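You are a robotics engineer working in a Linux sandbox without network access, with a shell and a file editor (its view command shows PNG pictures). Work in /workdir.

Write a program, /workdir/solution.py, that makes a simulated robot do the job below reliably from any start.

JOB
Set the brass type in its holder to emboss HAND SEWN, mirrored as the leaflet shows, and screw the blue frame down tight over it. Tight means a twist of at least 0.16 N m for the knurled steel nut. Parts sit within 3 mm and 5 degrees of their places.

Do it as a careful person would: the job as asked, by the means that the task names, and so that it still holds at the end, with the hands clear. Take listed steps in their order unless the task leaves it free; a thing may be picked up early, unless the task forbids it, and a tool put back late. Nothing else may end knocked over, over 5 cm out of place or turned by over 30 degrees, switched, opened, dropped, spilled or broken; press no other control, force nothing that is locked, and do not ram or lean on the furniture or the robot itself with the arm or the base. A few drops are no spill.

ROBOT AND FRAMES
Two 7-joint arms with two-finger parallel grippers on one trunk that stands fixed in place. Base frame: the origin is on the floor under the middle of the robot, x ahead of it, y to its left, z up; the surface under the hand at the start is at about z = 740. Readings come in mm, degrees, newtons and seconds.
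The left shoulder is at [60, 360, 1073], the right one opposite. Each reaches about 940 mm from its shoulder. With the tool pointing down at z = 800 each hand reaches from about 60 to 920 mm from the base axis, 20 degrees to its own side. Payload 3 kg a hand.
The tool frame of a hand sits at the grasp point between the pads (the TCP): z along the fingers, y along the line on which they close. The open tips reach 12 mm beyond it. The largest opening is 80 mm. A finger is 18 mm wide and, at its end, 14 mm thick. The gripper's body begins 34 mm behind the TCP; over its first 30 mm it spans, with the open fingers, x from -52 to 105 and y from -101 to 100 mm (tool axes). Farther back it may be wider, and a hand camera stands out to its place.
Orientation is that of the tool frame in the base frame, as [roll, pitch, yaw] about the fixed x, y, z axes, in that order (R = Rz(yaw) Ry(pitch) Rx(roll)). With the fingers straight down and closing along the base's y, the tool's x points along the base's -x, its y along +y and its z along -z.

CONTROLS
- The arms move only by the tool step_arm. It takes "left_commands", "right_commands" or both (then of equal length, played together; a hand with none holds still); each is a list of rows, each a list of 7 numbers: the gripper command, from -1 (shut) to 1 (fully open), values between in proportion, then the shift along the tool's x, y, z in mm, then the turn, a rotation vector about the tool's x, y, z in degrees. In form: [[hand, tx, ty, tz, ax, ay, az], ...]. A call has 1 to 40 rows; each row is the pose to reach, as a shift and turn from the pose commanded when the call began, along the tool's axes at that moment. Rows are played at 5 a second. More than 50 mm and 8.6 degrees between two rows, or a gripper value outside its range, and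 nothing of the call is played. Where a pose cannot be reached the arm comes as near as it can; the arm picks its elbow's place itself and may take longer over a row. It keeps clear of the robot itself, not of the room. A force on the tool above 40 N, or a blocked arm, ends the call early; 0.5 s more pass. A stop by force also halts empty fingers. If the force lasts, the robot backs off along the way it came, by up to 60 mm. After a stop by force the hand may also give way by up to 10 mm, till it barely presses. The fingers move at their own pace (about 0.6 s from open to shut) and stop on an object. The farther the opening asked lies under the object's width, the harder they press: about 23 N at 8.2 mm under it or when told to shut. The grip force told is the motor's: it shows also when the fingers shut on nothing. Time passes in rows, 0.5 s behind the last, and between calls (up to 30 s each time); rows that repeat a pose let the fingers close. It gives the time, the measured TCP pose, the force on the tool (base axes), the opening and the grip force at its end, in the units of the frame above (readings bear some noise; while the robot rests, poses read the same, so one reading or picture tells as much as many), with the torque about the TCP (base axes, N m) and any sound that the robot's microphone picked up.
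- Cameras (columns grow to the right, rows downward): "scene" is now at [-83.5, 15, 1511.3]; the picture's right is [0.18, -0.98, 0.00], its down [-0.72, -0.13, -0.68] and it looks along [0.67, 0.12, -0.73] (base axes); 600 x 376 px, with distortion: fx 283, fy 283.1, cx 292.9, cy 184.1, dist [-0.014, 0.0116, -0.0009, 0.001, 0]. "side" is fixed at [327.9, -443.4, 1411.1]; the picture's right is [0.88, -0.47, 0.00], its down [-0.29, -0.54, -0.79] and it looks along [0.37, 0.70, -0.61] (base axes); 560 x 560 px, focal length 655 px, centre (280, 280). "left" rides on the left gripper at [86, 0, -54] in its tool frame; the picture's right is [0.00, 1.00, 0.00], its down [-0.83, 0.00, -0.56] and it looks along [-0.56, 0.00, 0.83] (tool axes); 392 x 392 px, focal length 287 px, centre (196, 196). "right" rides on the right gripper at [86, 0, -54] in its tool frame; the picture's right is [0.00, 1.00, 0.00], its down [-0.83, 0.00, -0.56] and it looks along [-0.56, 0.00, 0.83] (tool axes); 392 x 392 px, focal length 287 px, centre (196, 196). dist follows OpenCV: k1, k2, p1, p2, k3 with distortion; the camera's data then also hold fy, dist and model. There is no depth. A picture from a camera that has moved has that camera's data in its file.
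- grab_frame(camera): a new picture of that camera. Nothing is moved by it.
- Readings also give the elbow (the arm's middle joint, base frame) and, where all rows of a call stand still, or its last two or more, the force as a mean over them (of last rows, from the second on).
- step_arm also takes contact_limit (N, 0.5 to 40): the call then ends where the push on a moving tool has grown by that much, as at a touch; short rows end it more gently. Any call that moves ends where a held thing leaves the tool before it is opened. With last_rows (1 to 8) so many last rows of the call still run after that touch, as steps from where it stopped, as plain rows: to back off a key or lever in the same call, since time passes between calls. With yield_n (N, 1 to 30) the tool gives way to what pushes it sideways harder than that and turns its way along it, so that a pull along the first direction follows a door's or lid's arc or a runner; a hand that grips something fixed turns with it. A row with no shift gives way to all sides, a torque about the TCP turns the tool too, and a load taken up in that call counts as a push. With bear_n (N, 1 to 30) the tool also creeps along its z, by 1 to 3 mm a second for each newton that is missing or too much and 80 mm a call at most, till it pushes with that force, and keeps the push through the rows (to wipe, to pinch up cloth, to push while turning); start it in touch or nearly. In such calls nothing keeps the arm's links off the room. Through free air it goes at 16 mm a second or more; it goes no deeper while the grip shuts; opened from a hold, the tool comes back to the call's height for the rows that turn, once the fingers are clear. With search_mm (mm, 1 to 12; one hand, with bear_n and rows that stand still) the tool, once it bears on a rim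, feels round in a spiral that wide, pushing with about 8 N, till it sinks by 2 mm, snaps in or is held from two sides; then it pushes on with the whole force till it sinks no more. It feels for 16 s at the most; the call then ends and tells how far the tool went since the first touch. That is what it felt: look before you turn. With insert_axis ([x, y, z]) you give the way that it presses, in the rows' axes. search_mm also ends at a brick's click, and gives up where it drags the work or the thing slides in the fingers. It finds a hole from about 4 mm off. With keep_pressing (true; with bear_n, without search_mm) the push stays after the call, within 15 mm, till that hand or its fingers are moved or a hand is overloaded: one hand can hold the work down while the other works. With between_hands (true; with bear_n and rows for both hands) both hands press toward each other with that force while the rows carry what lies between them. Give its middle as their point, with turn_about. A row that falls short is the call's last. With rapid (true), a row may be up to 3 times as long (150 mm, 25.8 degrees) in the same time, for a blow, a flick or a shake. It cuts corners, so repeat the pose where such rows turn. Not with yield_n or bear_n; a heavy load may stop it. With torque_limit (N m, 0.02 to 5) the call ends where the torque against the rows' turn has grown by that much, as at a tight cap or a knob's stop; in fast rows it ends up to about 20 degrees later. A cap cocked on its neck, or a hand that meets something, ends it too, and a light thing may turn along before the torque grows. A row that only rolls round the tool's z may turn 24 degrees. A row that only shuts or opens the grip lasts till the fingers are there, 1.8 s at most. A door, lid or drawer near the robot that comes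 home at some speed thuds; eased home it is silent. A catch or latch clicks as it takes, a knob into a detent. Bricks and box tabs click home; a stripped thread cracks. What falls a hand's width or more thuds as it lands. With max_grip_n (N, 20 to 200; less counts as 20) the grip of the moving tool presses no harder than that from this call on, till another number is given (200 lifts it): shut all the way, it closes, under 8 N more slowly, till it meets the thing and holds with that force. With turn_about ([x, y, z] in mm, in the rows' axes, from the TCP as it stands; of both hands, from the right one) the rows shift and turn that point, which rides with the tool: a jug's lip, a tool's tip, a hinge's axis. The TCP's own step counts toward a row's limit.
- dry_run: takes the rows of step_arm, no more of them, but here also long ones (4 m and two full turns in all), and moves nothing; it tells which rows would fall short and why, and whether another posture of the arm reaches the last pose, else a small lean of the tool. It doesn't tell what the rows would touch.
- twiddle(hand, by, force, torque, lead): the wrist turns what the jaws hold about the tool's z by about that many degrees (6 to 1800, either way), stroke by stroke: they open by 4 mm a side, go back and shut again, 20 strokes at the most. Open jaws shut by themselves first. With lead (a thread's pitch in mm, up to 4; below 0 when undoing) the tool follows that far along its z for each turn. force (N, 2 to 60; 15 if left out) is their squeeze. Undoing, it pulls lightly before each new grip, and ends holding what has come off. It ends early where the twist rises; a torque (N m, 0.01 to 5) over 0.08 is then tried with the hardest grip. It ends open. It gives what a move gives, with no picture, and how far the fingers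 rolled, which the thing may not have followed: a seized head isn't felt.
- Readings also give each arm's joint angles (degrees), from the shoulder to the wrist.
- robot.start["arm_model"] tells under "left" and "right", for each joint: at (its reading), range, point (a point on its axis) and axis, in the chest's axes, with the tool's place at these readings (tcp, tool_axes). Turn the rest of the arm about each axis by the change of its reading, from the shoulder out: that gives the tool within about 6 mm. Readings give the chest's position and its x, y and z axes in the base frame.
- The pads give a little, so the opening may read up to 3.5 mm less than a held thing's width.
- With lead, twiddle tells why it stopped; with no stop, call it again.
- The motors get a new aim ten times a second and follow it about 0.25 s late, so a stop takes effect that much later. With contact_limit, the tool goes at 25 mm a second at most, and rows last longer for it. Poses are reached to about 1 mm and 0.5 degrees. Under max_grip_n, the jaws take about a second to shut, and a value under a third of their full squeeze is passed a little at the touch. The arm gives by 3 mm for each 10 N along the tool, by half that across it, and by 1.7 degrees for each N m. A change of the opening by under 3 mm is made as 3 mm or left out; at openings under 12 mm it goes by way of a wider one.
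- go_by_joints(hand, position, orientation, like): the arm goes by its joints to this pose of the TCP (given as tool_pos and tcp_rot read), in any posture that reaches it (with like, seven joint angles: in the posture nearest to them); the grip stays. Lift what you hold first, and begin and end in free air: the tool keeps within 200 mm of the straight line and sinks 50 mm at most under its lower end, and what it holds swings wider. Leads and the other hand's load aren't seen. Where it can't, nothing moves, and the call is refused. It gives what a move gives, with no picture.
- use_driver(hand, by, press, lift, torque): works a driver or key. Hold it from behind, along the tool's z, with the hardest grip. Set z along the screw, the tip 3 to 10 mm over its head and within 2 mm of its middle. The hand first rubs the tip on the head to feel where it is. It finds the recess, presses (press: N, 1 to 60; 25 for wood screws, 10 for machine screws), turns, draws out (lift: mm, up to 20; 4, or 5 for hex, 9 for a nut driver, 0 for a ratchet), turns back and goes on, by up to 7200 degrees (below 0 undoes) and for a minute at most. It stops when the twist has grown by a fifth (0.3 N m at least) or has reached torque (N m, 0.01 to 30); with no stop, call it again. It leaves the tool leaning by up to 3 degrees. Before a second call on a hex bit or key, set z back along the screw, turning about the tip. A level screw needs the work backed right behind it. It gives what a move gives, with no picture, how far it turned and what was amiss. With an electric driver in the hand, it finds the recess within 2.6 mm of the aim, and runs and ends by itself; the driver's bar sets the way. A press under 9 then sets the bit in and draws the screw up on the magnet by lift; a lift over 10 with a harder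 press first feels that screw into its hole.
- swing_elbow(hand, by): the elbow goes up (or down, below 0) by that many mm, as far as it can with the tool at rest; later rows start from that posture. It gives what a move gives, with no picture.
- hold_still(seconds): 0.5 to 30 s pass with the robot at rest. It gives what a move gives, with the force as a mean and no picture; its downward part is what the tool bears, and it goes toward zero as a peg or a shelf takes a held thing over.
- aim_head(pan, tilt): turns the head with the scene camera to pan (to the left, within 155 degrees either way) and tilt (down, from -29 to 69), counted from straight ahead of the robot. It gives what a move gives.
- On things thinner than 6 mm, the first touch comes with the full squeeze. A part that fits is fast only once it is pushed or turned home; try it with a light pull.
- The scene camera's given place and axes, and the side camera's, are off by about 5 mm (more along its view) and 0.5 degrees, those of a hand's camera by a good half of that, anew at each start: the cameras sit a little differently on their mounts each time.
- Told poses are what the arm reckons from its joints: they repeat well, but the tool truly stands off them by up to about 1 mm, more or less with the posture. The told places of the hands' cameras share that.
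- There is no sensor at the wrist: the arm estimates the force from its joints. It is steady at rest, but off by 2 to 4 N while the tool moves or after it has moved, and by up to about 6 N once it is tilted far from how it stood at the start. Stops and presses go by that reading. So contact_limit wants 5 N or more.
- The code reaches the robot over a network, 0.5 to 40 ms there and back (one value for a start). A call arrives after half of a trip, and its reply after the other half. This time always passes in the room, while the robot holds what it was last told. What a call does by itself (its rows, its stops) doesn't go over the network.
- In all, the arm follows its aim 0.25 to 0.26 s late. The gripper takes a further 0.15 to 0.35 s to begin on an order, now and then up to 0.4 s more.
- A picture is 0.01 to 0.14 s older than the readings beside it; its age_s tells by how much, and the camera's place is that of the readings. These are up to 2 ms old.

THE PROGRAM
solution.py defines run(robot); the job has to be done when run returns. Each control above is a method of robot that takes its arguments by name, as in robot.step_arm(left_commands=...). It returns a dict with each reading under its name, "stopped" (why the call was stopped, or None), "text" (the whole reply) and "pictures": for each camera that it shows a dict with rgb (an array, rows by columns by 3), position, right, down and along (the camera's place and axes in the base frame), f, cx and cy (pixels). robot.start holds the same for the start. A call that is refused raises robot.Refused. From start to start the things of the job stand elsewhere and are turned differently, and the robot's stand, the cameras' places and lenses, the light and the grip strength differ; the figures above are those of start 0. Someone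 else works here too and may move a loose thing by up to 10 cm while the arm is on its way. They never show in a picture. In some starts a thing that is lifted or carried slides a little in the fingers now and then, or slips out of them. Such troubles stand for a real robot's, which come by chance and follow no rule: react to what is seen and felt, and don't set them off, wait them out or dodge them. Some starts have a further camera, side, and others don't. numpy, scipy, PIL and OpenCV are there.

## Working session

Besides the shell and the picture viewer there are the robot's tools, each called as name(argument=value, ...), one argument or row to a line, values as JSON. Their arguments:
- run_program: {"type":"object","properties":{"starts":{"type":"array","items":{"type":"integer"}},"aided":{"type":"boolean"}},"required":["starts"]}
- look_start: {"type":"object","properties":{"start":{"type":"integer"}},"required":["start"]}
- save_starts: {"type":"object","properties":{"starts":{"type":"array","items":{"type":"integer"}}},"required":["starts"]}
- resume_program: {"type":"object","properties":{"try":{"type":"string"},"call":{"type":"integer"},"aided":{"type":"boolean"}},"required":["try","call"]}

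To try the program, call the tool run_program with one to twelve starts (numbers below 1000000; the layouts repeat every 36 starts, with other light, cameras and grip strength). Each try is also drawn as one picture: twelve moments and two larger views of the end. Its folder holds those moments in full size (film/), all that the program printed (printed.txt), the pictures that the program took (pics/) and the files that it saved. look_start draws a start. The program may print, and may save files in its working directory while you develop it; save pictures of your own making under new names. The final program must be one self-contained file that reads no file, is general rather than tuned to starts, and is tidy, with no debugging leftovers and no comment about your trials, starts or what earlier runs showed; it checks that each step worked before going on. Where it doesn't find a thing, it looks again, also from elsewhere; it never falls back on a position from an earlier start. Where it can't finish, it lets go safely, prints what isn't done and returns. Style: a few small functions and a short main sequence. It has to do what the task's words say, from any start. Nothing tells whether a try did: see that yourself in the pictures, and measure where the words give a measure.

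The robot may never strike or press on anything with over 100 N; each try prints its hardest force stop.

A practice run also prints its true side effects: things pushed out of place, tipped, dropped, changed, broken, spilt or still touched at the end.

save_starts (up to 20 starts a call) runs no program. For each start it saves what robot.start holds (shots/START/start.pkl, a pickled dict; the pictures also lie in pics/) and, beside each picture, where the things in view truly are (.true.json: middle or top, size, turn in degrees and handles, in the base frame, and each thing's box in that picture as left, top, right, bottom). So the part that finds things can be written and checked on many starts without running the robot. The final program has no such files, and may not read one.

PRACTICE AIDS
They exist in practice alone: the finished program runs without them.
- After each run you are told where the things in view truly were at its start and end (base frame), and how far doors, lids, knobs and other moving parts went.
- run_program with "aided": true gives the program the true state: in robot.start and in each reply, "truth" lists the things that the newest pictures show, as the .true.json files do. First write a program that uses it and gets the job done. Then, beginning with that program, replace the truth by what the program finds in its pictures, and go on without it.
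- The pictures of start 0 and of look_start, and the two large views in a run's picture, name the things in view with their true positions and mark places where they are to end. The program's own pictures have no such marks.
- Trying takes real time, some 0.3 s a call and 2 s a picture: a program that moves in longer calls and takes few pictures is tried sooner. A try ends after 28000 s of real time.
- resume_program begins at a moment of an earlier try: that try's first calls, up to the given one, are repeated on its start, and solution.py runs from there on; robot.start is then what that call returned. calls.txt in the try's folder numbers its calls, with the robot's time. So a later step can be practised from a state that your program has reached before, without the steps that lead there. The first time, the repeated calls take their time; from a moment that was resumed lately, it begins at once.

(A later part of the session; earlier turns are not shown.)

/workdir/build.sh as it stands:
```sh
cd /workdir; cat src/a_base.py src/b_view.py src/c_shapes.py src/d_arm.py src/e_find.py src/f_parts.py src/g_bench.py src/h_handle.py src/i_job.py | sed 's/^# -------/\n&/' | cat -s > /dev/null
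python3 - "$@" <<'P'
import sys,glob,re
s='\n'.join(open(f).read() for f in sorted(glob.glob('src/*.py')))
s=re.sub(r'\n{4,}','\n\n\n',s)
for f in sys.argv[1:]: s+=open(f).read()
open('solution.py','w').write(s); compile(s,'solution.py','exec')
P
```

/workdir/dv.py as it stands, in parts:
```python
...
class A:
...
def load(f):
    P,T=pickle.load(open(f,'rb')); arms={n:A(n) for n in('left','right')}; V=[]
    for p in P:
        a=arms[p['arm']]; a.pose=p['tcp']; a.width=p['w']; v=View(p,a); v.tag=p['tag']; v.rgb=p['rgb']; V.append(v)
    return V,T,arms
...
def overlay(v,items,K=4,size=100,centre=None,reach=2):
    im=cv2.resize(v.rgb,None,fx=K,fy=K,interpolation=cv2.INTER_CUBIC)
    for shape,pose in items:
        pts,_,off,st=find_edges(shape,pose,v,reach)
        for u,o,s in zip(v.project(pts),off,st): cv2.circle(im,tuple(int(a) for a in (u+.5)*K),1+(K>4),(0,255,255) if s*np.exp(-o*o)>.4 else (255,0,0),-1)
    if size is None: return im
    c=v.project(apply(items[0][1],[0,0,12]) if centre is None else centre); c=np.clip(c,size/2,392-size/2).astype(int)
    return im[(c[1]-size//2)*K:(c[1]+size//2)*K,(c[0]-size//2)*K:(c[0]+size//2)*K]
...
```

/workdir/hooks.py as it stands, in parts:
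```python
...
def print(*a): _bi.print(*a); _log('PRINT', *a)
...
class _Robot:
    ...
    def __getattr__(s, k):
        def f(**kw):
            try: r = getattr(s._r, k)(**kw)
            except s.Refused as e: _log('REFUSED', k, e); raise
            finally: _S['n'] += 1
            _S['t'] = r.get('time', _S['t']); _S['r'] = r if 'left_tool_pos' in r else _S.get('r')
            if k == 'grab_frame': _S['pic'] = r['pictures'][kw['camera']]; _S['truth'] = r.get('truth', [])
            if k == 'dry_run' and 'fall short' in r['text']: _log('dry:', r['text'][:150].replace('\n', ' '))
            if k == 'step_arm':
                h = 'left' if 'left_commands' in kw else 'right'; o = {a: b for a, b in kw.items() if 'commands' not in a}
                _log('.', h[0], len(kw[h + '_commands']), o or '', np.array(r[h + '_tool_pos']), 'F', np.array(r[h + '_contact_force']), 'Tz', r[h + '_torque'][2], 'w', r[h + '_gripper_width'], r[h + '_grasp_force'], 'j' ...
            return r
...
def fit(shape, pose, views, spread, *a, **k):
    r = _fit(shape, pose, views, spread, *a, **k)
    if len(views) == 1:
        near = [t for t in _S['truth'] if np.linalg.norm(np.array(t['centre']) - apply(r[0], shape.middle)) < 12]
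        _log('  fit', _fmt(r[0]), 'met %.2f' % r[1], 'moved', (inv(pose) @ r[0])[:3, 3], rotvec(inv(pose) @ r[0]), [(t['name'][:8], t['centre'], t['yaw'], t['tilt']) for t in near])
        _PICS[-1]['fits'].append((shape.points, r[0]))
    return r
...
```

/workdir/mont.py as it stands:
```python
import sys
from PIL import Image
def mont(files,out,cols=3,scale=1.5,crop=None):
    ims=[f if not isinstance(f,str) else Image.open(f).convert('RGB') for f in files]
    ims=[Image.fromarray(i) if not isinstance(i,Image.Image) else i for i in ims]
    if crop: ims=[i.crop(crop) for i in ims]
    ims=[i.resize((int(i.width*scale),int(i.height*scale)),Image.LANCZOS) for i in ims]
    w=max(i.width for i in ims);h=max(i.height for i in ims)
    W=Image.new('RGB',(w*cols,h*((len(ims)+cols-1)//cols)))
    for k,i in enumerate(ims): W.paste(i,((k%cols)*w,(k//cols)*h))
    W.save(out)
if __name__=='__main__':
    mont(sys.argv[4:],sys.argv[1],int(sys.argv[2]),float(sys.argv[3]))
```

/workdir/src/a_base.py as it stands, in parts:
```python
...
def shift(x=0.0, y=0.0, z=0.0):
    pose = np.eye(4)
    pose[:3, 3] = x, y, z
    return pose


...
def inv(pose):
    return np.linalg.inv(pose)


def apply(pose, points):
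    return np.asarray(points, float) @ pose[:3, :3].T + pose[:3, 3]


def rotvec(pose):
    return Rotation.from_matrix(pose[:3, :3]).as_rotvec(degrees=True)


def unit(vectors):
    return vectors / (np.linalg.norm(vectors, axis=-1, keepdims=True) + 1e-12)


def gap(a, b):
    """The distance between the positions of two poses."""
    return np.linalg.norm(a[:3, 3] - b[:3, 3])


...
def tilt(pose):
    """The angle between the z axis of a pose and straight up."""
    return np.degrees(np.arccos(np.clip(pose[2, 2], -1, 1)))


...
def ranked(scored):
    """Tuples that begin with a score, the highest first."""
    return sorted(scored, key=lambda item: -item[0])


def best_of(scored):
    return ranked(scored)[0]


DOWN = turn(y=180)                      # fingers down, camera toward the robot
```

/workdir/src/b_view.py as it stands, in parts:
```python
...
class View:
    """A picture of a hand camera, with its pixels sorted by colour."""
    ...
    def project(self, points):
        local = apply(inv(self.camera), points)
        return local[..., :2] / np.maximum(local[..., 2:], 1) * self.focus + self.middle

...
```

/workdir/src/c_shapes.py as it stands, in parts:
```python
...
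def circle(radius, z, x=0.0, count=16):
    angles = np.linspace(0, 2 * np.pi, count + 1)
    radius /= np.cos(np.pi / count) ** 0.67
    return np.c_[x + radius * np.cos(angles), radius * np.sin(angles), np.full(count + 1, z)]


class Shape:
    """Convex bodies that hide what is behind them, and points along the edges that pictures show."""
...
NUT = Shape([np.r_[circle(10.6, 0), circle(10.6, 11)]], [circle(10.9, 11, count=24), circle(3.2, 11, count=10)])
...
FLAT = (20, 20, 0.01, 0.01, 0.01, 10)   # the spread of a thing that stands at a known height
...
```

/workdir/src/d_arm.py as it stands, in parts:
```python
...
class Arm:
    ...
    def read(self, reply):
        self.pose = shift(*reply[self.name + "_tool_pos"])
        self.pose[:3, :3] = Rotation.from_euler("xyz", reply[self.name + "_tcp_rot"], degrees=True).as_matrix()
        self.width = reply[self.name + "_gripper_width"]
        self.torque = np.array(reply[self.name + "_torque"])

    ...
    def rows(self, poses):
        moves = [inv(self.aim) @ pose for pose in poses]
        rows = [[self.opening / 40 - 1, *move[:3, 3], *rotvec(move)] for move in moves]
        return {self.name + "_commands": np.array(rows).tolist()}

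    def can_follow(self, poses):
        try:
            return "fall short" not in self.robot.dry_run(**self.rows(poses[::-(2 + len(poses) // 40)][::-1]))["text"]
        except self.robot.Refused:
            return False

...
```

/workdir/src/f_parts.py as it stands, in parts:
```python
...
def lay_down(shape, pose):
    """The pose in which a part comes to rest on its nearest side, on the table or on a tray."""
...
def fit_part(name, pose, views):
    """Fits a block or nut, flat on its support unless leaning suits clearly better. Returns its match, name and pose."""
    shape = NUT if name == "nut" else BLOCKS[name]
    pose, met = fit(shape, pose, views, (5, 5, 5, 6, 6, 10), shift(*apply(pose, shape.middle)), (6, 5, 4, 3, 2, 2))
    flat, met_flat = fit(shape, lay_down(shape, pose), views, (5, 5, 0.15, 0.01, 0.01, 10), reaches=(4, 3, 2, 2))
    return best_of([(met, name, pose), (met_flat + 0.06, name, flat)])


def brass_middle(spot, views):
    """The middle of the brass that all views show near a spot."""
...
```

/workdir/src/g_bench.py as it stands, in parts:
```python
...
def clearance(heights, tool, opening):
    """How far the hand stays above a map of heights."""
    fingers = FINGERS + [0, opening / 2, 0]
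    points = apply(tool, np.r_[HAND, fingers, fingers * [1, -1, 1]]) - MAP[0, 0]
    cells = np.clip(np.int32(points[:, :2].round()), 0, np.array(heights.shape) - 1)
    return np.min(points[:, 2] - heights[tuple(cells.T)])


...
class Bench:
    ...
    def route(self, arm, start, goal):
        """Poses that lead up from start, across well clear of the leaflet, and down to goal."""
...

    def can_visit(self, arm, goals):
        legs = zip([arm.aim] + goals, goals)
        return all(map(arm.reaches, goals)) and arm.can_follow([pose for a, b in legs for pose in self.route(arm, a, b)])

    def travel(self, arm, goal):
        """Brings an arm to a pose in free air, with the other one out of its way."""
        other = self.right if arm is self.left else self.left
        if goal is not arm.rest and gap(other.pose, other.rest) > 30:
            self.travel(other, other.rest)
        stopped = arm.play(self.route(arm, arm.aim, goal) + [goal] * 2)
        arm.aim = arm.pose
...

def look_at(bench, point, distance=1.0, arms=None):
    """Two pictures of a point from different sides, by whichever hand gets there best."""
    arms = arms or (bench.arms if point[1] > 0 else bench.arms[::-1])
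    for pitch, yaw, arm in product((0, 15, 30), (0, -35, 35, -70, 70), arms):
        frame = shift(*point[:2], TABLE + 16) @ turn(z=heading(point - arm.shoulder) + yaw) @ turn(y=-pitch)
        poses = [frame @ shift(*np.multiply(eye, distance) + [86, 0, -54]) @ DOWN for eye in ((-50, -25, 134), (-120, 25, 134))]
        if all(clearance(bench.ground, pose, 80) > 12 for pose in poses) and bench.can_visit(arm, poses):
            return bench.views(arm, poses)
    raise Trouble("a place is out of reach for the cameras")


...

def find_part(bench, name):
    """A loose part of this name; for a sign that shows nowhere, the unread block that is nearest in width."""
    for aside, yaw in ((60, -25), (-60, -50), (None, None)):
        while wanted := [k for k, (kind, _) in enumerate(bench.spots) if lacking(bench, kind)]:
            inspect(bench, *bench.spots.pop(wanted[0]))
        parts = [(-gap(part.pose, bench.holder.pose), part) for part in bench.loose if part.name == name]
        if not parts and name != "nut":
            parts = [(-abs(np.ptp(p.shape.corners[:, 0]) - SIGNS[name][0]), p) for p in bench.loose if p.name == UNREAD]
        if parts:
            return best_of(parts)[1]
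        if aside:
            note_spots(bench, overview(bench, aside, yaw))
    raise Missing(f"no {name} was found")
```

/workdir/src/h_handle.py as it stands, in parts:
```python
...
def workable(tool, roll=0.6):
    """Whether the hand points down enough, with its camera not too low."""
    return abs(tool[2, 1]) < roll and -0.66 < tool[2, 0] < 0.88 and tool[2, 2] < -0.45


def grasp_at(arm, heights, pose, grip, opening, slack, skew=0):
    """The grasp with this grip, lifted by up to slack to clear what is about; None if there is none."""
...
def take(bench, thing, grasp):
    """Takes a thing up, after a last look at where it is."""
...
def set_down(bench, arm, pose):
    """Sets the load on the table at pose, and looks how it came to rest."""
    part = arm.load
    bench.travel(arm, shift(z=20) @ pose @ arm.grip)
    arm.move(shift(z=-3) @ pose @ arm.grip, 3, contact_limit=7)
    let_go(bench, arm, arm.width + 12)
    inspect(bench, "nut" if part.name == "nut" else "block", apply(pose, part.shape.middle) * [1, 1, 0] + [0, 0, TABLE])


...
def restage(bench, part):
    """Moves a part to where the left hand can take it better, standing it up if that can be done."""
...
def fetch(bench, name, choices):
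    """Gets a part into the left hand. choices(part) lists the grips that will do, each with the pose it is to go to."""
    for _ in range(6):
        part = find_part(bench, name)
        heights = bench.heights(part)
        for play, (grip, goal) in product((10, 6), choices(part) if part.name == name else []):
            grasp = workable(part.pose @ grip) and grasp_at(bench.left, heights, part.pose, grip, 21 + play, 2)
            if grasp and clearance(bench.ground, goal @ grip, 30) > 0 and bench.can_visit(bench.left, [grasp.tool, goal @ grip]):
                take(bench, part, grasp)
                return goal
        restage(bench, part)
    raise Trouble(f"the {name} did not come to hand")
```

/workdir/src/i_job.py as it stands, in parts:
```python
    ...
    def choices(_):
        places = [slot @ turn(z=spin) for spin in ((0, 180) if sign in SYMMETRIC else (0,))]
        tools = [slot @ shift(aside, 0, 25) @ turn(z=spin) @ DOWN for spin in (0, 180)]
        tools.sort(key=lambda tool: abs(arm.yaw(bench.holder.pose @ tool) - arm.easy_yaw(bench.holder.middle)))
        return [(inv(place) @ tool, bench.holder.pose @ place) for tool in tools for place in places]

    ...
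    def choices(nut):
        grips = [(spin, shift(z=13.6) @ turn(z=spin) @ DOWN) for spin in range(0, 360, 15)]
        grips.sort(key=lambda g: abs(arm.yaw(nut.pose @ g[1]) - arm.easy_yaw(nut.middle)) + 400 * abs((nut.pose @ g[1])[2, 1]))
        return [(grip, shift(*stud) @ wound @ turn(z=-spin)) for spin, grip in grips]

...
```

```bash
cd /workdir
python3 - <<'E'
import re
def sub(f,a,b):
    s=open(f).read(); assert s.count(a)==1,(f,a,s.count(a)); open(f,'w').write(s.replace(a,b))
sub('src/d_arm.py','''        moves = [inv(self.aim) @ pose for pose in poses]
        rows = [[self.opening / 40 - 1, *move[:3, 3], *rotvec(move)] for move in moves]
        return {self.name + "_commands": np.array(rows).tolist()}
''','''        """The command that follows the poses, with turns that count on past half a circle."""
        rows, turned = [], np.zeros(3)
        for move in (inv(self.aim) @ pose for pose in poses):
            short = rotvec(move)
            turned = min(short, short - 360 * unit(short), key=lambda option: np.linalg.norm(option - turned))
            rows.append([min(self.opening, 80) / 40 - 1, *move[:3, 3], *turned])
        return {self.name + "_commands": np.array(rows).tolist()}
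''')
sub('src/g_bench.py','''    def can_visit(self, arm, goals):
        legs = zip([arm.aim] + goals, goals)
        return all(map(arm.reaches, goals)) and arm.can_follow([pose for a, b in legs for pose in self.route(arm, a, b)])

    def travel(self, arm, goal):
        """Brings an arm to a pose in free air, with the other one out of its way."""
        other = self.right if arm is self.left else self.left
        if goal is not arm.rest and gap(other.pose, other.rest) > 30:
            self.travel(other, other.rest)
''','''    def make_way(self, arm):
        other = self.right if arm is self.left else self.left
        if gap(other.pose, other.rest) > 30:
            self.travel(other, other.rest)

    def can_visit(self, arm, goals):
        if not all(map(arm.reaches, goals)):
            return False
        self.make_way(arm)
        return arm.can_follow([pose for a, b in zip([arm.aim] + goals, goals) for pose in self.route(arm, a, b)])

    def travel(self, arm, goal):
        """Brings an arm to a pose in free air, with the other one out of its way."""
        if goal is not arm.rest:
            self.make_way(arm)
''')
sub('src/g_bench.py','''def look_at(bench, point, distance=1.0, arms=None):''','''def look_at(bench, point, distance=1.0):''')
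sub('src/g_bench.py','''    arms = arms or (bench.arms if point[1] > 0 else bench.arms[::-1])
''','''    arms = sorted(bench.arms, key=lambda arm: gap(arm.pose, shift(*point)))
''')
sub('src/f_parts.py','''    flat, met_flat = fit(shape, lay_down(shape, pose), views, (5, 5, 0.15, 0.01, 0.01, 10), reaches=(4, 3, 2, 2))
    return best_of([(met, name, pose), (met_flat + 0.06, name, flat)])
''','''    flat, met_flat = fit(shape, lay_down(shape, pose), views, (5, 5, 0.15, 0.01, 0.01, 10), reaches=(4, 3, 2, 2))
    if tilt(pose @ inv(flat)) < 4 and gap(pose, flat) < 4:
        met_flat = max(met, met_flat)
    return best_of([(met, name, pose), (met_flat + 0.06, name, flat)])
''')
sub('src/g_bench.py','''def find_part(bench, name):
    """A loose part of this name; for a sign that shows nowhere, the unread block that is nearest in width."""''','''def find_parts(bench, name):
    """The loose parts of this name; for a sign that shows nowhere, the unread blocks, the nearest in width first."""''')
sub('src/g_bench.py','''            return best_of(parts)[1]
''','''            return [part for _, part in ranked(parts)]
''')
sub('src/h_handle.py','''        part = find_part(bench, name)
        heights = bench.heights(part)
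        for play, (grip, goal) in product((10, 6), choices(part) if part.name == name else []):
            grasp = workable(part.pose @ grip) and grasp_at(bench.left, heights, part.pose, grip, 21 + play, 2)
            if grasp and clearance(bench.ground, goal @ grip, 30) > 0 and bench.can_visit(bench.left, [grasp.tool, goal @ grip]):
                take(bench, part, grasp)
                return goal
        restage(bench, part)
''','''        parts = find_parts(bench, name)
        for part in (part for part in parts if part.name == name):
            heights = bench.heights(part)
            for play, (grip, goal) in product((10, 6), choices(part)):
                grasp = workable(part.pose @ grip) and grasp_at(bench.left, heights, part.pose, grip, 21 + play, 2)
                if grasp and clearance(bench.ground, goal @ grip, 30) > 0 and bench.can_visit(bench.left, [grasp.tool, goal @ grip]):
                    take(bench, part, grasp)
                    return goal
        restage(bench, parts[0])
''')
sub('src/h_handle.py','''    bench.travel(arm, shift(z=20) @ pose @ arm.grip)
    arm.move(shift(z=-3) @ pose @ arm.grip, 3, contact_limit=7)
''','''    bench.travel(arm, shift(z=12) @ pose @ arm.grip)
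    arm.move(shift(z=-3) @ pose @ arm.grip, 1.5, contact_limit=7)
''')
sub('hooks.py',"r['text'][:150]","r['text'].split('(')[-1][:110] if 0 else r['text'][r['text'].find('('):][:130]")
E
bash build.sh hooks.py
```

```text
(no output)
```

run_program(
  starts=[37],
  aided=true,
)

```text
start 37: the program ran to its end; ended at 526 s after 352 calls; force stops 0; side effects: ty nut1 is still touched; picture: runs/015_start37/film.png
truly, at the start (base frame, mm): type holder middle [703.0, 200.0, 758.0], turned -90.0 degrees; diamond type block middle [450.0, 182.0, 756.0], turned 54.0 degrees; letter n type block middle [810.0, 305.0, 756.0], turned 49.0 degrees; letter w type block middle [710.0, 402.0, 764.0], turned -13.0 degrees; letter e type block middle [822.0, 191.0, 756.0], turned 57.0 degrees; letter s type block middle [439.0, 311.0, 756.0], turned -31.0 degrees; blank space block middle [678.0, 524.0, 761.0], turned 164.0 degrees; letter d type block middle [571.0, -94.0, 756.0], turned 94.0 degrees; letter n type block middle [578.0, 409.0, 764.0], turned 63.0 degrees; letter a type block middle [755.0, -77.0, 764.0], turned 163.0 degrees; letter h type block middle [488.0, 112.0, 756.0], turned -161.0 degrees; diamond type block middle [393.0, 34.0, 756.0], turned 53.0 degrees; blue clamp frame middle [585.0, 219.0, 756.0], turned -90.0 degrees; knurled steel nut middle [627.0, -151.0, 753.0], turned 74.0 degrees; knurled steel nut middle [479.0, 52.0, 745.0], turned 57.0 degrees; letter b type block middle [595.0, 455.0, 764.0], turned -90.0 degrees
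truly, at the end (base frame, mm): type holder middle [703.0, 200.0, 758.0], turned -90.0 degrees; diamond type block middle [656.0, 285.0, 768.0], turned -90.0 degrees; letter n type block middle [655.0, 168.0, 768.0], turned -90.0 degrees; letter w type block middle [656.0, 249.0, 768.0], turned -90.0 degrees; letter e type block middle [655.0, 229.0, 768.0], turned -90.0 degrees; letter s type block middle [655.0, 213.0, 768.0], turned -90.0 degrees; blank space block middle [655.0, 199.0, 765.0], turned 90.0 degrees; letter d type block middle [655.0, 185.0, 768.0], turned -90.0 degrees; letter n type block middle [655.0, 270.0, 768.0], turned -90.0 degrees; letter a type block middle [655.0, 149.0, 768.0], turned -90.0 degrees; letter h type block middle [655.0, 131.0, 768.0], turned -90.0 degrees; diamond type block middle [655.0, 115.0, 768.0], turned -90.0 degrees; blue clamp frame middle [656.0, 200.0, 765.0], turned -90.0 degrees; knurled steel nut middle [627.0, -151.0, 753.0], turned 74.0 degrees; knurled steel nut middle [396.0, 541.0, 1035.0], turned 177.0 degrees; bare handle rod middle [615.0, -520.0, 860.0], turned -90.0 degrees
Stopped, as row 1 steps farther than a row can; nothing moved. Not done: the first nut, the second nut
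t 525.5 calls 352 pics 91 cpu 36
```

```bash
cd /workdir && n=$(grep -n 'set_block  10' runs/015_start37/log.txt | cut -d: -f1) && tail -n +$n runs/015_start37/log.txt | cut -c1-215
```

```text
 455.5 #305  set_block  10
 455.5 #306   take  diamond<[393.7  33.8  -0.1] y53.2 t0.0> G(left <[395.8  36.6  24.9] y-126.8 t180.0> o31)
 460.3 #307    . l 21  [396.1  35.9 814.7] F [ 2.3 -0.3  1.5] Tz -0.16 w 29.7 0.0 j [ 16  18  25 143 -22  22 113]  
 461.5 #308    . l 3  [395.9  36.4 814.6] F [ 2.7 -0.4  2.7] Tz -0.1 w 29.7 0.1 j [ 16  18  25 143 -22  22 113]  
 461.5 #309    pic 82
 461.5 #309      fit <[393.5  34.   -0.1] y53.4 t0.0> met 0.81 moved [0.1 0.3 0. ] [ 0.  -0.   0.2] [('diamond ', [393.0, 34.0, 756.0], 53.0, 0)]
 464.5 #310    . l 8 {'contact_limit': 12} [395.7  36.6 764.6] F [ 1.5 -1.   1.5] Tz 0.03 w 29.7 0.1 j [ 31  25  10 141 -17  14 110]  
 465.8 #311    . l 2  [395.8  36.6 764.6] F [ 1.8 -1.1  1.5] Tz 0.02 w 20.7 24.8 j [ 31  25  10 141 -17  14 110]  
 465.8 #311   hover  <[84.1 -0.  12. ] y-0.0 t0.0> (0 0 45)
 470.6 #312    . l 21  [656.1 112.7 821.9] F [2.8 1.5 1. ] Tz -0.06 w 20.7 25.1 j [ -5  41  29 104 -28  42 -49]  
 471.7 #313    . l 3  [656.1 112.7 821.7] F [2.9 1.4 0.6] Tz 0.0 w 20.7 25.8 j [ -5  41  29 104 -28  42 -50]  
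 471.7 #314    pic 83
 471.7 #314    check_grip left 
 471.7 #314       fit <[656.5 116.4  57.3] y-90.0 t0.2> met 0.68 moved [-0.2  0.4  0.6] [ 0.2  0.2 -0.1] [('diamond ', [656.0, 117.0, 813.0], -90.0, 0)]
 471.7 #314    check_grip -> 0.68
 471.7 #314      fit <[655.4 200.   -0. ] y-90.0 t0.0> met 0.92 moved [-0.3 -0.2 -0. ] [ 0.  0. -0.] [('type hol', [703.0, 200.0, 758.0], -90.0, 0)]
 471.7 #314   lower  <[84.1 -0.  12. ] y-0.0 t0.0> 36 ((0.60 0) (1.60 0) (0.60 1) (0.60 -1)) 5
 472.9 #315    . l 3  [654.7 111.3 812.6] F [ 1.  -0.2 -0.3] Tz -0.06 w 20.7 25.2 j [ -4  42  29 104 -29  42 -49]  
 475.5 #316    . l 10 {'contact_limit': 9} [654.8 111.5 776.8] F [ 0.4 -0.8  4.4] Tz 0.01 w 20.7 25.0 j [ -2  46  27 102 -31  39 -48]  
 476.8 #317   . l 2  [654.7 111.5 775.3] F [ 0.8 -0.8  1.5] Tz 0.01 w 30.7 0.1 j [ -2  46  27 102 -31  39 -48]  
 478.4 #318   . l 5  [654.6 111.  820. ] F [ 2.  -1.4  1. ] Tz -0.09 w 30.7 0.0 j [ -5  42  30 104 -30  43 -49]  
 478.4 #318   check_seat  diamond<[393.5  34.   -0.1] y53.4 t0.0> <[84.1 -0.  12. ] y-0.0 t0.0>
 478.4 #319    pic 84
 478.4 #319      fit <[655.5 116.   13.6] y-89.8 t0.6> met 0.73 moved [-0.1  0.   1.6] [-0.  -0.6  0.2] [('diamond ', [655.0, 115.0, 768.0], -90.0, 0)]
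 478.4 #319  set_frame 
 478.4 #323   take  frame<[585.2 219.2  14. ] y-90.1 t0.0> G(left <[585.2 233.2  26.4] y89.9 t180.0> o56)
 480.9 #324    . l 9  [584.3 233.3 816.2] F [ 3.1 -0.3  0.7] Tz -0.11 w 55.7 0.0 j [-19  28  31 128 -28  31 -57]  
 480.9 #325    pic 85
 480.9 #325      fit <[585.4 219.   14. ] y-90.1 t0.0> met 0.66 moved [ 0.3  0.2 -0. ] [-0.  0. -0.] [('blue cla', [585.0, 219.0, 756.0], -90.0, 0), ('frame re', [585.0, 219.0, 747.0], -90.0, 0)]
 483.9 #326    . l 8 {'contact_limit': 12} [585.5 233.6 766.9] F [2.  0.2 2.6] Tz 0.03 w 55.7 0.1 j [-15  35  25 125 -34  26 -53]  
 485.8 #327    . l 2  [586.  233.7 766.8] F [1.8 0.7 2.6] Tz 0.01 w 43.7 24.9 j [-15  35  25 125 -34  26 -53]  
 485.8 #327   hover  <[ 0.  0. 23.] y0.0 t0.0> (0 -60.00 50)
 487.7 #328    . l 7  [595.9 214.6 825.6] F [ 2.2 -0.4 -1.9] Tz -0.08 w 43.7 24.9 j [-17  29  31 125 -28  33 -56]  
 487.7 #329    pic 86
 487.7 #329    check_grip left 
 487.7 #329       fit <[596.3 200.3  72.3] y-90.4 t0.3> met 0.76 moved [ 0.3  0.4 -0.9] [ 0.2 -0.2 -0.2] [('blue cla', [596.0, 200.0, 815.0], -90.0, 0)]
 487.7 #329    check_grip -> 0.76
 487.7 #329      fit <[655.5 200.3  -0. ] y-90.5 t0.0> met 0.59 moved [-0.3  0.2 -0. ] [-0.  -0.  -0.6] [('type hol', [703.0, 200.0, 758.0], -90.0, 0)]
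 489.2 #330   . l 4  [655.4 215.2 821.6] F [ 0.  -1.  -2.4] Tz 0.1 w 43.7 25.1 j [-15  37  29 112 -28  39 -58]  
 489.2 #330   lower  <[ 0.  0. 23.] y0.0 t0.0> 26 ((0 0) (0 1) (0 -1) (1 0)) 3
 490.3 #331    . l 3  [654.7 214.5 802.4] F [ 1.8 -1.4 -2.8] Tz -0.05 w 43.7 24.6 j [-15  39  29 111 -30  37 -57]  
 493.2 #332    . l 12 {'contact_limit': 9} [655.6 214.9 775.9] F [ 2.2 -1.6 -2.1] Tz 0.11 w 43.7 24.6 j [-14  42  27 110 -32  35 -56]  
 494.4 #333   . l 2  [655.6 214.9 776. ] F [ 2.5 -1.6  0.3] Tz 0.07 w 53.7 0.0 j [-14  42  27 110 -32  35 -56]  
 495.9 #334   . l 5  [655.3 214.7 820.6] F [ 3.5 -0.4 -0.9] Tz -0.09 w 53.7 0.1 j [-16  37  30 112 -29  39 -58]  
 495.9 #334   check_seat  frame<[585.4 219.   14. ] y-90.1 t0.0> <[ 0.  0. 23.] y0.0 t0.0>
 495.9 #335    pic 87
 495.9 #335      fit <[656.2 200.2  23.1] y-90.1 t0.7> met 0.77 moved [0.1 0.7 0.1] [-0.2 -0.7  0.5] [('blank sp', [655.0, 199.0, 765.0], 90.0, 0), ('blue cla', [656.0, 200.0, 765.0], -90.0, 0)]
 495.9 #335  screw_nut  -1
 495.9 #336   take  nut<[478.3  52.3   0.3] y0.0 t0.0> G(left <[478.3  52.3  13.9] y105.0 t180.0> o31)
 498.8 #337    . l 11  [477.7  52.6 803.5] F [ 3.   0.6 -0.8] Tz -0.02 w 30.7 0.1 j [  4  28  30 131 -30  27 -18]  
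 498.8 #338    pic 88
 498.8 #338      fit <[478.7  52.7   0.3] y0.0 t0.0> met 0.65 moved [ 0.5  0.5 -0. ] [0. 0. 0.] [('knurled ', [479.0, 52.0, 745.0], 57.0, 0)]
 501.8 #339    . l 8 {'contact_limit': 12} [478.7  52.8 754.3] F [ 1.7  0.  -0.2] Tz -0.09 w 30.7 0.1 j [  9  35  23 129 -36  23 -13]  
 503.1 #340    . l 2  [478.8  52.8 754.4] F [1.8 0.  0.1] Tz -0.09 w 21.1 24.6 j [  9  35  23 129 -36  23 -13]  
 503.1 #340   start_nut  <[-128.5    0.    37. ] y-157.5 t0.0>
 503.1 #340    hover  <[-128.5    0.    37. ] y-157.5 t0.0> (0 0 22)
 507.9 #341     . l 21  [656.  329.1 812.3] F [2.7 0.9 0.3] Tz 0.05 w 21.1 24.5 j [ -4  32   7 116  -7  32  44]  
 507.9 #342     pic 89
 507.9 #342     check_grip left 
 507.9 #342        fit <[655.3 328.4  58.5] y111.8 t0.9> met 0.74 moved [-0.4  0.9 -0.2] [-0.8 -0.2  0. ] [('knurled ', [657.0, 330.0, 804.0], 169.0, 0)]
 507.9 #342     check_grip -> 0.74
 507.9 #342       fit <[655.2 200.3  -0. ] y-90.0 t0.0> met 0.82 moved [-0.  -0.3 -0. ] [ 0.  -0.   0.5] [('type hol', [703.0, 200.0, 758.0], -90.0, 0)]
 509.1 #343    . l 3  [656.4 329.4 793.7] F [1.7 0.8 0.1] Tz -0.04 w 21.1 25.0 j [ -4  34   7 115  -6  32  45]  
 511.1 #344    . l 10 {'contact_limit': 6} [656.5 329.5 791.2] F [ 0.7  1.1 -0.3] Tz 0.04 w 21.1 24.8 j [ -4  34   7 115  -6  31  45] stopped in row 8 (left hand): the force on the tool changed by as much as was ask
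 515.3 #345    . l 10 {'bear_n': 10, 'search_mm': 3} [655.2 326.3 785.5] F [ 1.2 -0.1  1.1] Tz 0.11 w 20.7 25.0 j [ -3  35   6 115  -6  30  45] stopped in row 10 (left hand): it sank and bears again, or is held from
 515.3 #345    hover  <[-128.5    0.    37. ] y-157.5 t0.0> (0 0 22)
 516.6 #346     . l 4  [656.2 329.8 812.6] F [ 1.4 -1.7 -0.8] Tz 0.02 w 20.7 24.2 j [ -4  32   7 116  -6  33  44]  
 516.6 #347     pic 90
 516.6 #347     check_grip left 
 516.6 #347        fit <[653.9 327.9  60.9] y113.1 t16.6> met 0.29 moved [-0.4  1.7  2.1] [-15.9  -4.3  -0. ] [('knurled ', [652.0, 327.0, 807.0], -146.0, 29)]
 516.6 #347        fit <[653.9 327.9  60.9] y113.1 t16.6> met 0.29 moved [-0.4  1.7  2.1] [-15.9  -4.3  -0. ] [('knurled ', [652.0, 327.0, 807.0], -146.0, 29)]
 516.6 #347        fit <[653.5 327.5  61.2] y113.1 t16.4> met 0.29 moved [ 0.2 -0.6  2.4] [-15.6  -4.2   0. ] [('knurled ', [652.0, 327.0, 807.0], -146.0, 29)]
 516.6 #347        fit <[658.8 331.5  58.7] y112.5 t2.9> met 0.35 moved [ 0.3 -1.2 -0.1] [ 2.9  0.8 -0. ] [('knurled ', [652.0, 327.0, 807.0], -146.0, 29)]
 516.6 #347        fit <[654.4 328.1  54.4] y112.5 t2.1> met 0.29 moved [-0.4  1.1 -0.4] [-1.9 -0.5  0. ] [('knurled ', [652.0, 327.0, 807.0], -146.0, 29)]
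 516.6 #347        fit <[656.8 330.2  51.3] y112.5 t1.6> met 0.42 moved [ 0.7 -1.9  0.5] [-1.3 -0.4  0. ] [('knurled ', [652.0, 327.0, 807.0], -146.0, 29)]
 516.6 #347        fit <[653.2 327.4  59.1] y112.8 t10.8> met 0.21 moved [ 0.1 -0.2 -0.2] [-1.  -0.3 -0. ] [('knurled ', [652.0, 327.0, 807.0], -146.0, 29)]
 516.6 #347        fit <[655.9 329.3  60.3] y113.6 t22.9> met 0.53 moved [-0.5  1.9  1.9] [-10.4  -2.8   0. ] [('knurled ', [652.0, 327.0, 807.0], -146.0, 29)]
 516.6 #347     check_grip -> 0.53
 516.6 #347       fit <[655.6 200.6  -0. ] y-90.1 t0.0> met 0.81 moved [-0.3  0.4 -0. ] [-0.  -0.  -0.1] [('type hol', [703.0, 200.0, 758.0], -90.0, 0)]
 518.2 #348    . l 5  [660.1 332.9 791.1] F [0.2 0.8 0.8] Tz -0.15 w 20.7 25.0 j [-13  43  13  98   6  59  32]  
 520.8 #349    . l 10 {'contact_limit': 6} [660.3 332.3 783.6] F [ 2.  -0.1 -0.8] Tz -0.11 w 20.7 25.0 j [-12  44  13  98   6  59  32]  
 520.8 #349   REFUSED step_arm row 1 steps farther than a row can; nothing moved
 520.8 #350  PRINT Stopped, as row 1 steps farther than a row can; nothing moved. Not done: the first nut, the second nut
 524.2 #351  . l 14  [ 401.   540.7 1039.9] F [0.9 0.6 1.9] Tz -0.04 w 20.6 24.6 j [-28 -26   0 150   0  56 -28]  
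 525.5 #352  . r 4  [ 399.6 -540.2 1040.1] F [-0.5  0.6  0.1] Tz -0.17 w 79.9 0.0 j [ 27 -43 -51 148 -35  66   1]  
```

```bash
cd /workdir && export OMP_NUM_THREADS=1 OPENBLAS_NUM_THREADS=1 && cat >> dv.py <<'E'
def loadrun(d):
    P=pickle.load(open(d+'/pics.pkl','rb')); arms={n:A(n) for n in('left','right')}; V=[]
    for p in P:
        p['rgb']=cv2.imdecode(p['rgb'],1)
        a=arms[p['arm']]; b=A(a.name); b.balance=a.balance; b.pose=p['tcp']; b.width=p['w']; b.lens=P[-1]['lens'] if P[-1]['arm']==p['arm'] else p['lens']
        v=View(p,b); a.balance=b.balance; v.rgb=p['rgb']; v.p=p; V.append(v)
    return V
def showfits(v,K=4,size=None,centre=None):
    im=cv2.resize(v.rgb,None,fx=K,fy=K,interpolation=cv2.INTER_CUBIC)
    for pts,pose in v.p['fits']:
        for u in v.project(apply(pose,pts)): cv2.circle(im,tuple(int(a) for a in (u+.5)*K),1,(255,0,0),-1)
    if size is None: return im
    c=v.project(np.array(centre,float)); c=np.clip(c,size/2,392-size/2).astype(int)
    return im[(c[1]-size//2)*K:(c[1]+size//2)*K,(c[0]-size//2)*K:(c[0]+size//2)*K]
E
python3 - <<'E'
exec(open('/workdir/dv.py').read())
V=loadrun('runs/015_start37')
print(V[89].arm.lens, rotvec(V[89].arm.lens))
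mont([showfits(V[88],4,160,[478,52,750]),showfits(V[89],4,160,[656,329,795])],'/workdir/m.png',2,1)
E
```

```text
[[ 1.   -0.    0.01  2.08]
 [ 0.    1.    0.01 -0.29]
 [-0.01 -0.01  1.   -0.06]
 [ 0.    0.    0.    1.  ]] [-0.3   0.4   0.01]
```

View /workdir/m.png

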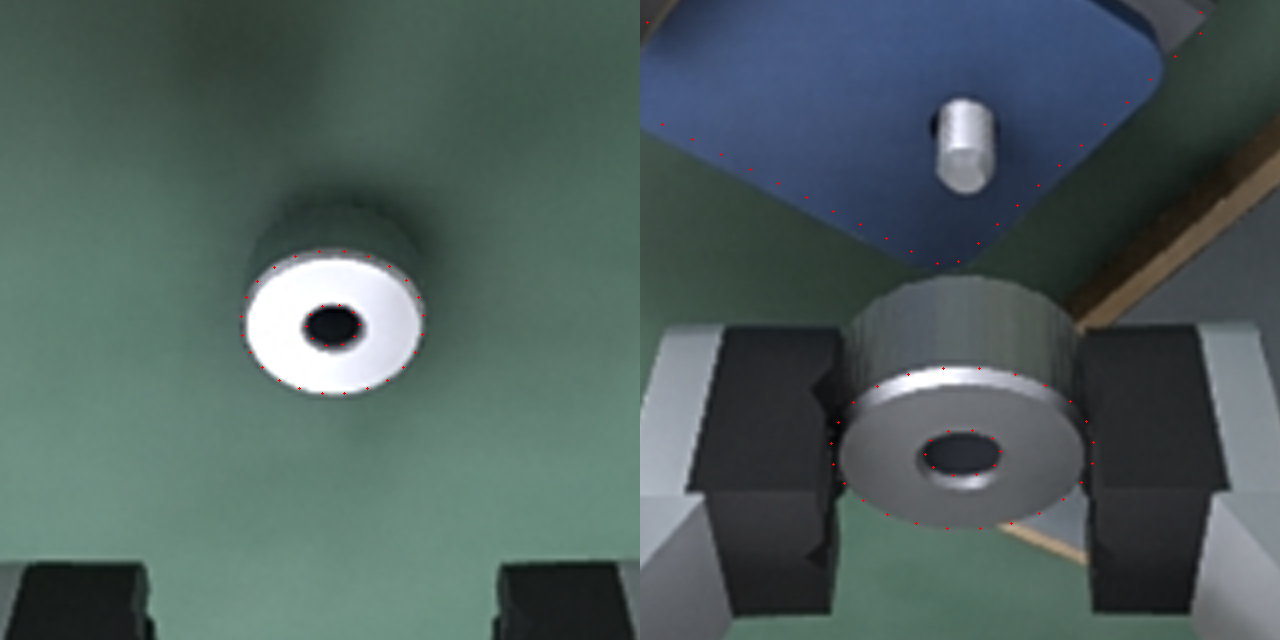

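```bash
cd /workdir && export OMP_NUM_THREADS=1 OPENBLAS_NUM_THREADS=1 && cat > t6.py <<'E'
exec(open('/workdir/dv.py').read())
V=loadrun('runs/015_start37')
v=V[89]
body=np.r_[circle(10,0),circle(10.8,0.9),circle(10.8,10),circle(10,10.8)]
M={'old':NUT,
 'fine':Shape([body],[circle(10.1,11,count=24),circle(11,10.1,count=24),circle(3.55,11,count=12),circle(10.1,0,count=24),circle(11,0.9,count=24)]),
 'fine2':Shape([body],[circle(10.1,11,count=24),circle(11,10.1,count=24),circle(3.55,11,count=12)]),
 'top':Shape([body],[circle(10.1,11,count=24),circle(3.55,11,count=12)]),
}
IN_HAND = (4, 0.3, 2, 0.4, 6, 0.3)
ims=[]
for k,m in M.items():
    for sp,name in ((IN_HAND,'free'),((4,.6,.1,.1,.1,.1),'x only')):
      for reaches in ((8,6,4,3,2),(3,2,2,1.5,1.5)):
        out=[]
        for x0 in (-2,-1,0,1,2):
            start=v.tool@shift(x0,0,13.9)@DOWN
            p,met=fit(m,start,[v],sp,v.tool,reaches)
            l=inv(v.tool)@p
            out.append('%5.1f %4.1f %4.1f t%3.0f m%.2f|'%(*l[:3,3],rotvec(l@DOWN)[1],met))
        print('%5s %6s'%(k,name),reaches[0],*out)
    p,met=fit(m,v.tool@shift(-.5,0,13.9)@DOWN,[v],(4,.6,.1,.1,.1,.1),v.tool,(3,2,2,1.5,1.5))
    ims.append(overlay(v,[(m,p)],6,90,apply(p,[0,0,6])))
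mont(ims[:2],'/workdir/m.png',2,1)
v=V[88]
for k,m in M.items():
    print(k,fit(m,shift(478.3,52.3,740.3),[v],FLAT,reaches=(7,5,4,3,2)))
E
python3 t6.py 2>&1 | head -16; python3 t6.py | grep -A3 -E '^(old|fine|top)' | grep -oE '^(old|fine2?|top)|[0-9]+\.[0-9]+ *\]|np.float.*' | tr '\n' ' '
```

```text
  old   free 8   0.1 -0.2 14.3 t -1 m0.74|   0.5 -0.2 14.2 t -1 m0.74|   0.8 -0.2 14.0 t -1 m0.74|   1.0 -0.2 13.8 t -1 m0.74|   1.3 -0.2 13.6 t -1 m0.74|
  old   free 3  -1.3 -0.1 14.1 t -0 m0.45|  -0.5 -0.0 14.5 t  3 m0.51|  -0.1 -0.0 14.3 t  3 m0.50|   1.0 -0.1 13.8 t -1 m0.74|   1.3 -0.1 13.6 t -1 m0.74|
  old x only 8   1.0 -0.2 13.9 t -0 m0.70|   1.0 -0.2 13.9 t -0 m0.70|   1.0 -0.2 13.9 t -0 m0.70|   1.0 -0.2 13.9 t -0 m0.70|   1.0 -0.2 13.9 t -0 m0.70|
  old x only 3  -0.9 -0.1 13.9 t -0 m0.45|  -0.9 -0.1 13.9 t -0 m0.45|   1.0 -0.2 13.9 t -0 m0.69|   1.0 -0.2 13.9 t -0 m0.69|   1.0 -0.2 13.9 t -0 m0.69|
 fine   free 8   0.9 -0.2 13.2 t -0 m0.75|   1.0 -0.2 13.2 t -0 m0.75|   1.0 -0.2 13.2 t -0 m0.75|   1.0 -0.2 13.1 t -0 m0.75|   1.1 -0.2 13.1 t -0 m0.75|
 fine   free 3  -1.7 -0.1 14.6 t  3 m0.35|   0.9 -0.2 13.2 t -0 m0.74|   1.0 -0.2 13.2 t -0 m0.75|   1.0 -0.2 13.1 t -0 m0.75|  -1.6 -0.1 14.8 t -6 m0.49|
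 fine x only 8   0.1 -0.2 13.9 t -0 m0.68|   0.1 -0.2 13.9 t -0 m0.68|   0.1 -0.2 13.9 t -0 m0.68|   0.1 -0.2 13.9 t -0 m0.68|   0.1 -0.2 13.9 t -0 m0.68|
 fine x only 3   0.1 -0.2 13.9 t -0 m0.69|   0.1 -0.2 13.9 t -0 m0.69|   0.1 -0.2 13.9 t -0 m0.69|   0.1 -0.2 13.9 t -0 m0.68|   0.2 -0.1 13.9 t  0 m0.59|
fine2   free 8  -0.4 -0.2 14.0 t -1 m0.70|  -0.2 -0.2 13.8 t -1 m0.70|   0.1 -0.2 13.7 t -1 m0.70|   0.3 -0.2 13.5 t -1 m0.71|   0.6 -0.2 13.4 t -0 m0.71|
fine2   free 3  -1.5 -0.1 14.5 t  3 m0.47|  -0.1 -0.2 13.8 t -1 m0.70|   0.1 -0.2 13.6 t -1 m0.70|   0.4 -0.2 13.5 t -1 m0.71|   1.1 -0.0 13.4 t -5 m0.45|
fine2 x only 8   0.0 -0.2 13.9 t -0 m0.65|  -0.0 -0.2 13.9 t -0 m0.64|   0.0 -0.2 13.9 t -0 m0.65|   0.0 -0.2 13.9 t -0 m0.65|   0.0 -0.2 13.9 t -0 m0.65|
fine2 x only 3  -0.0 -0.2 13.9 t -0 m0.65|  -0.0 -0.2 13.9 t -0 m0.66|  -0.0 -0.2 13.9 t -0 m0.65|   0.0 -0.2 13.9 t -0 m0.66|   1.9  0.1 13.9 t -0 m0.19|
  top   free 8  -0.3 -0.1 14.0 t -0 m0.60|  -0.1 -0.1 13.9 t -0 m0.61|   0.6 -0.0 13.8 t -4 m0.47|   0.9 -0.0 13.6 t -4 m0.48|   1.3 -0.0 13.3 t -4 m0.47|
  top   free 3  -0.3 -0.1 14.0 t -0 m0.62|   0.0 -0.1 13.8 t -0 m0.62|   0.3 -0.1 13.6 t -0 m0.63|   0.7 -0.1 13.5 t  0 m0.63|   1.2  0.0 13.4 t -4 m0.46|
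  top x only 8   0.1 -0.2 13.9 t -0 m0.59|   0.1 -0.2 13.9 t -0 m0.59|   0.1 -0.2 13.9 t -0 m0.58|   0.1 -0.2 13.9 t -0 m0.59|   0.1 -0.2 13.9 t -0 m0.59|
  top x only 3   0.0 -0.1 13.9 t -0 m0.62|   0.0 -0.1 13.9 t -0 m0.61|   0.0 -0.1 13.9 t -0 m0.61|   0.0 -0.1 13.9 t -0 m0.61|   2.2 -0.1 13.9 t -0 m0.28|
fine2 fine2 fine2 fine2 old 478.73] 52.74] 740.3 ] np.float64(0.6408874029142206)) fine 478.91] 52.31] 740.3 ] np.float64(0.6396182166014793)) fine2 478.92] 52.25] 740.3 ] np.float64(0.6925373694429657)) top 478.93] 52.31] 740.3 ] np.float64(0.6551429695773093)) 
```

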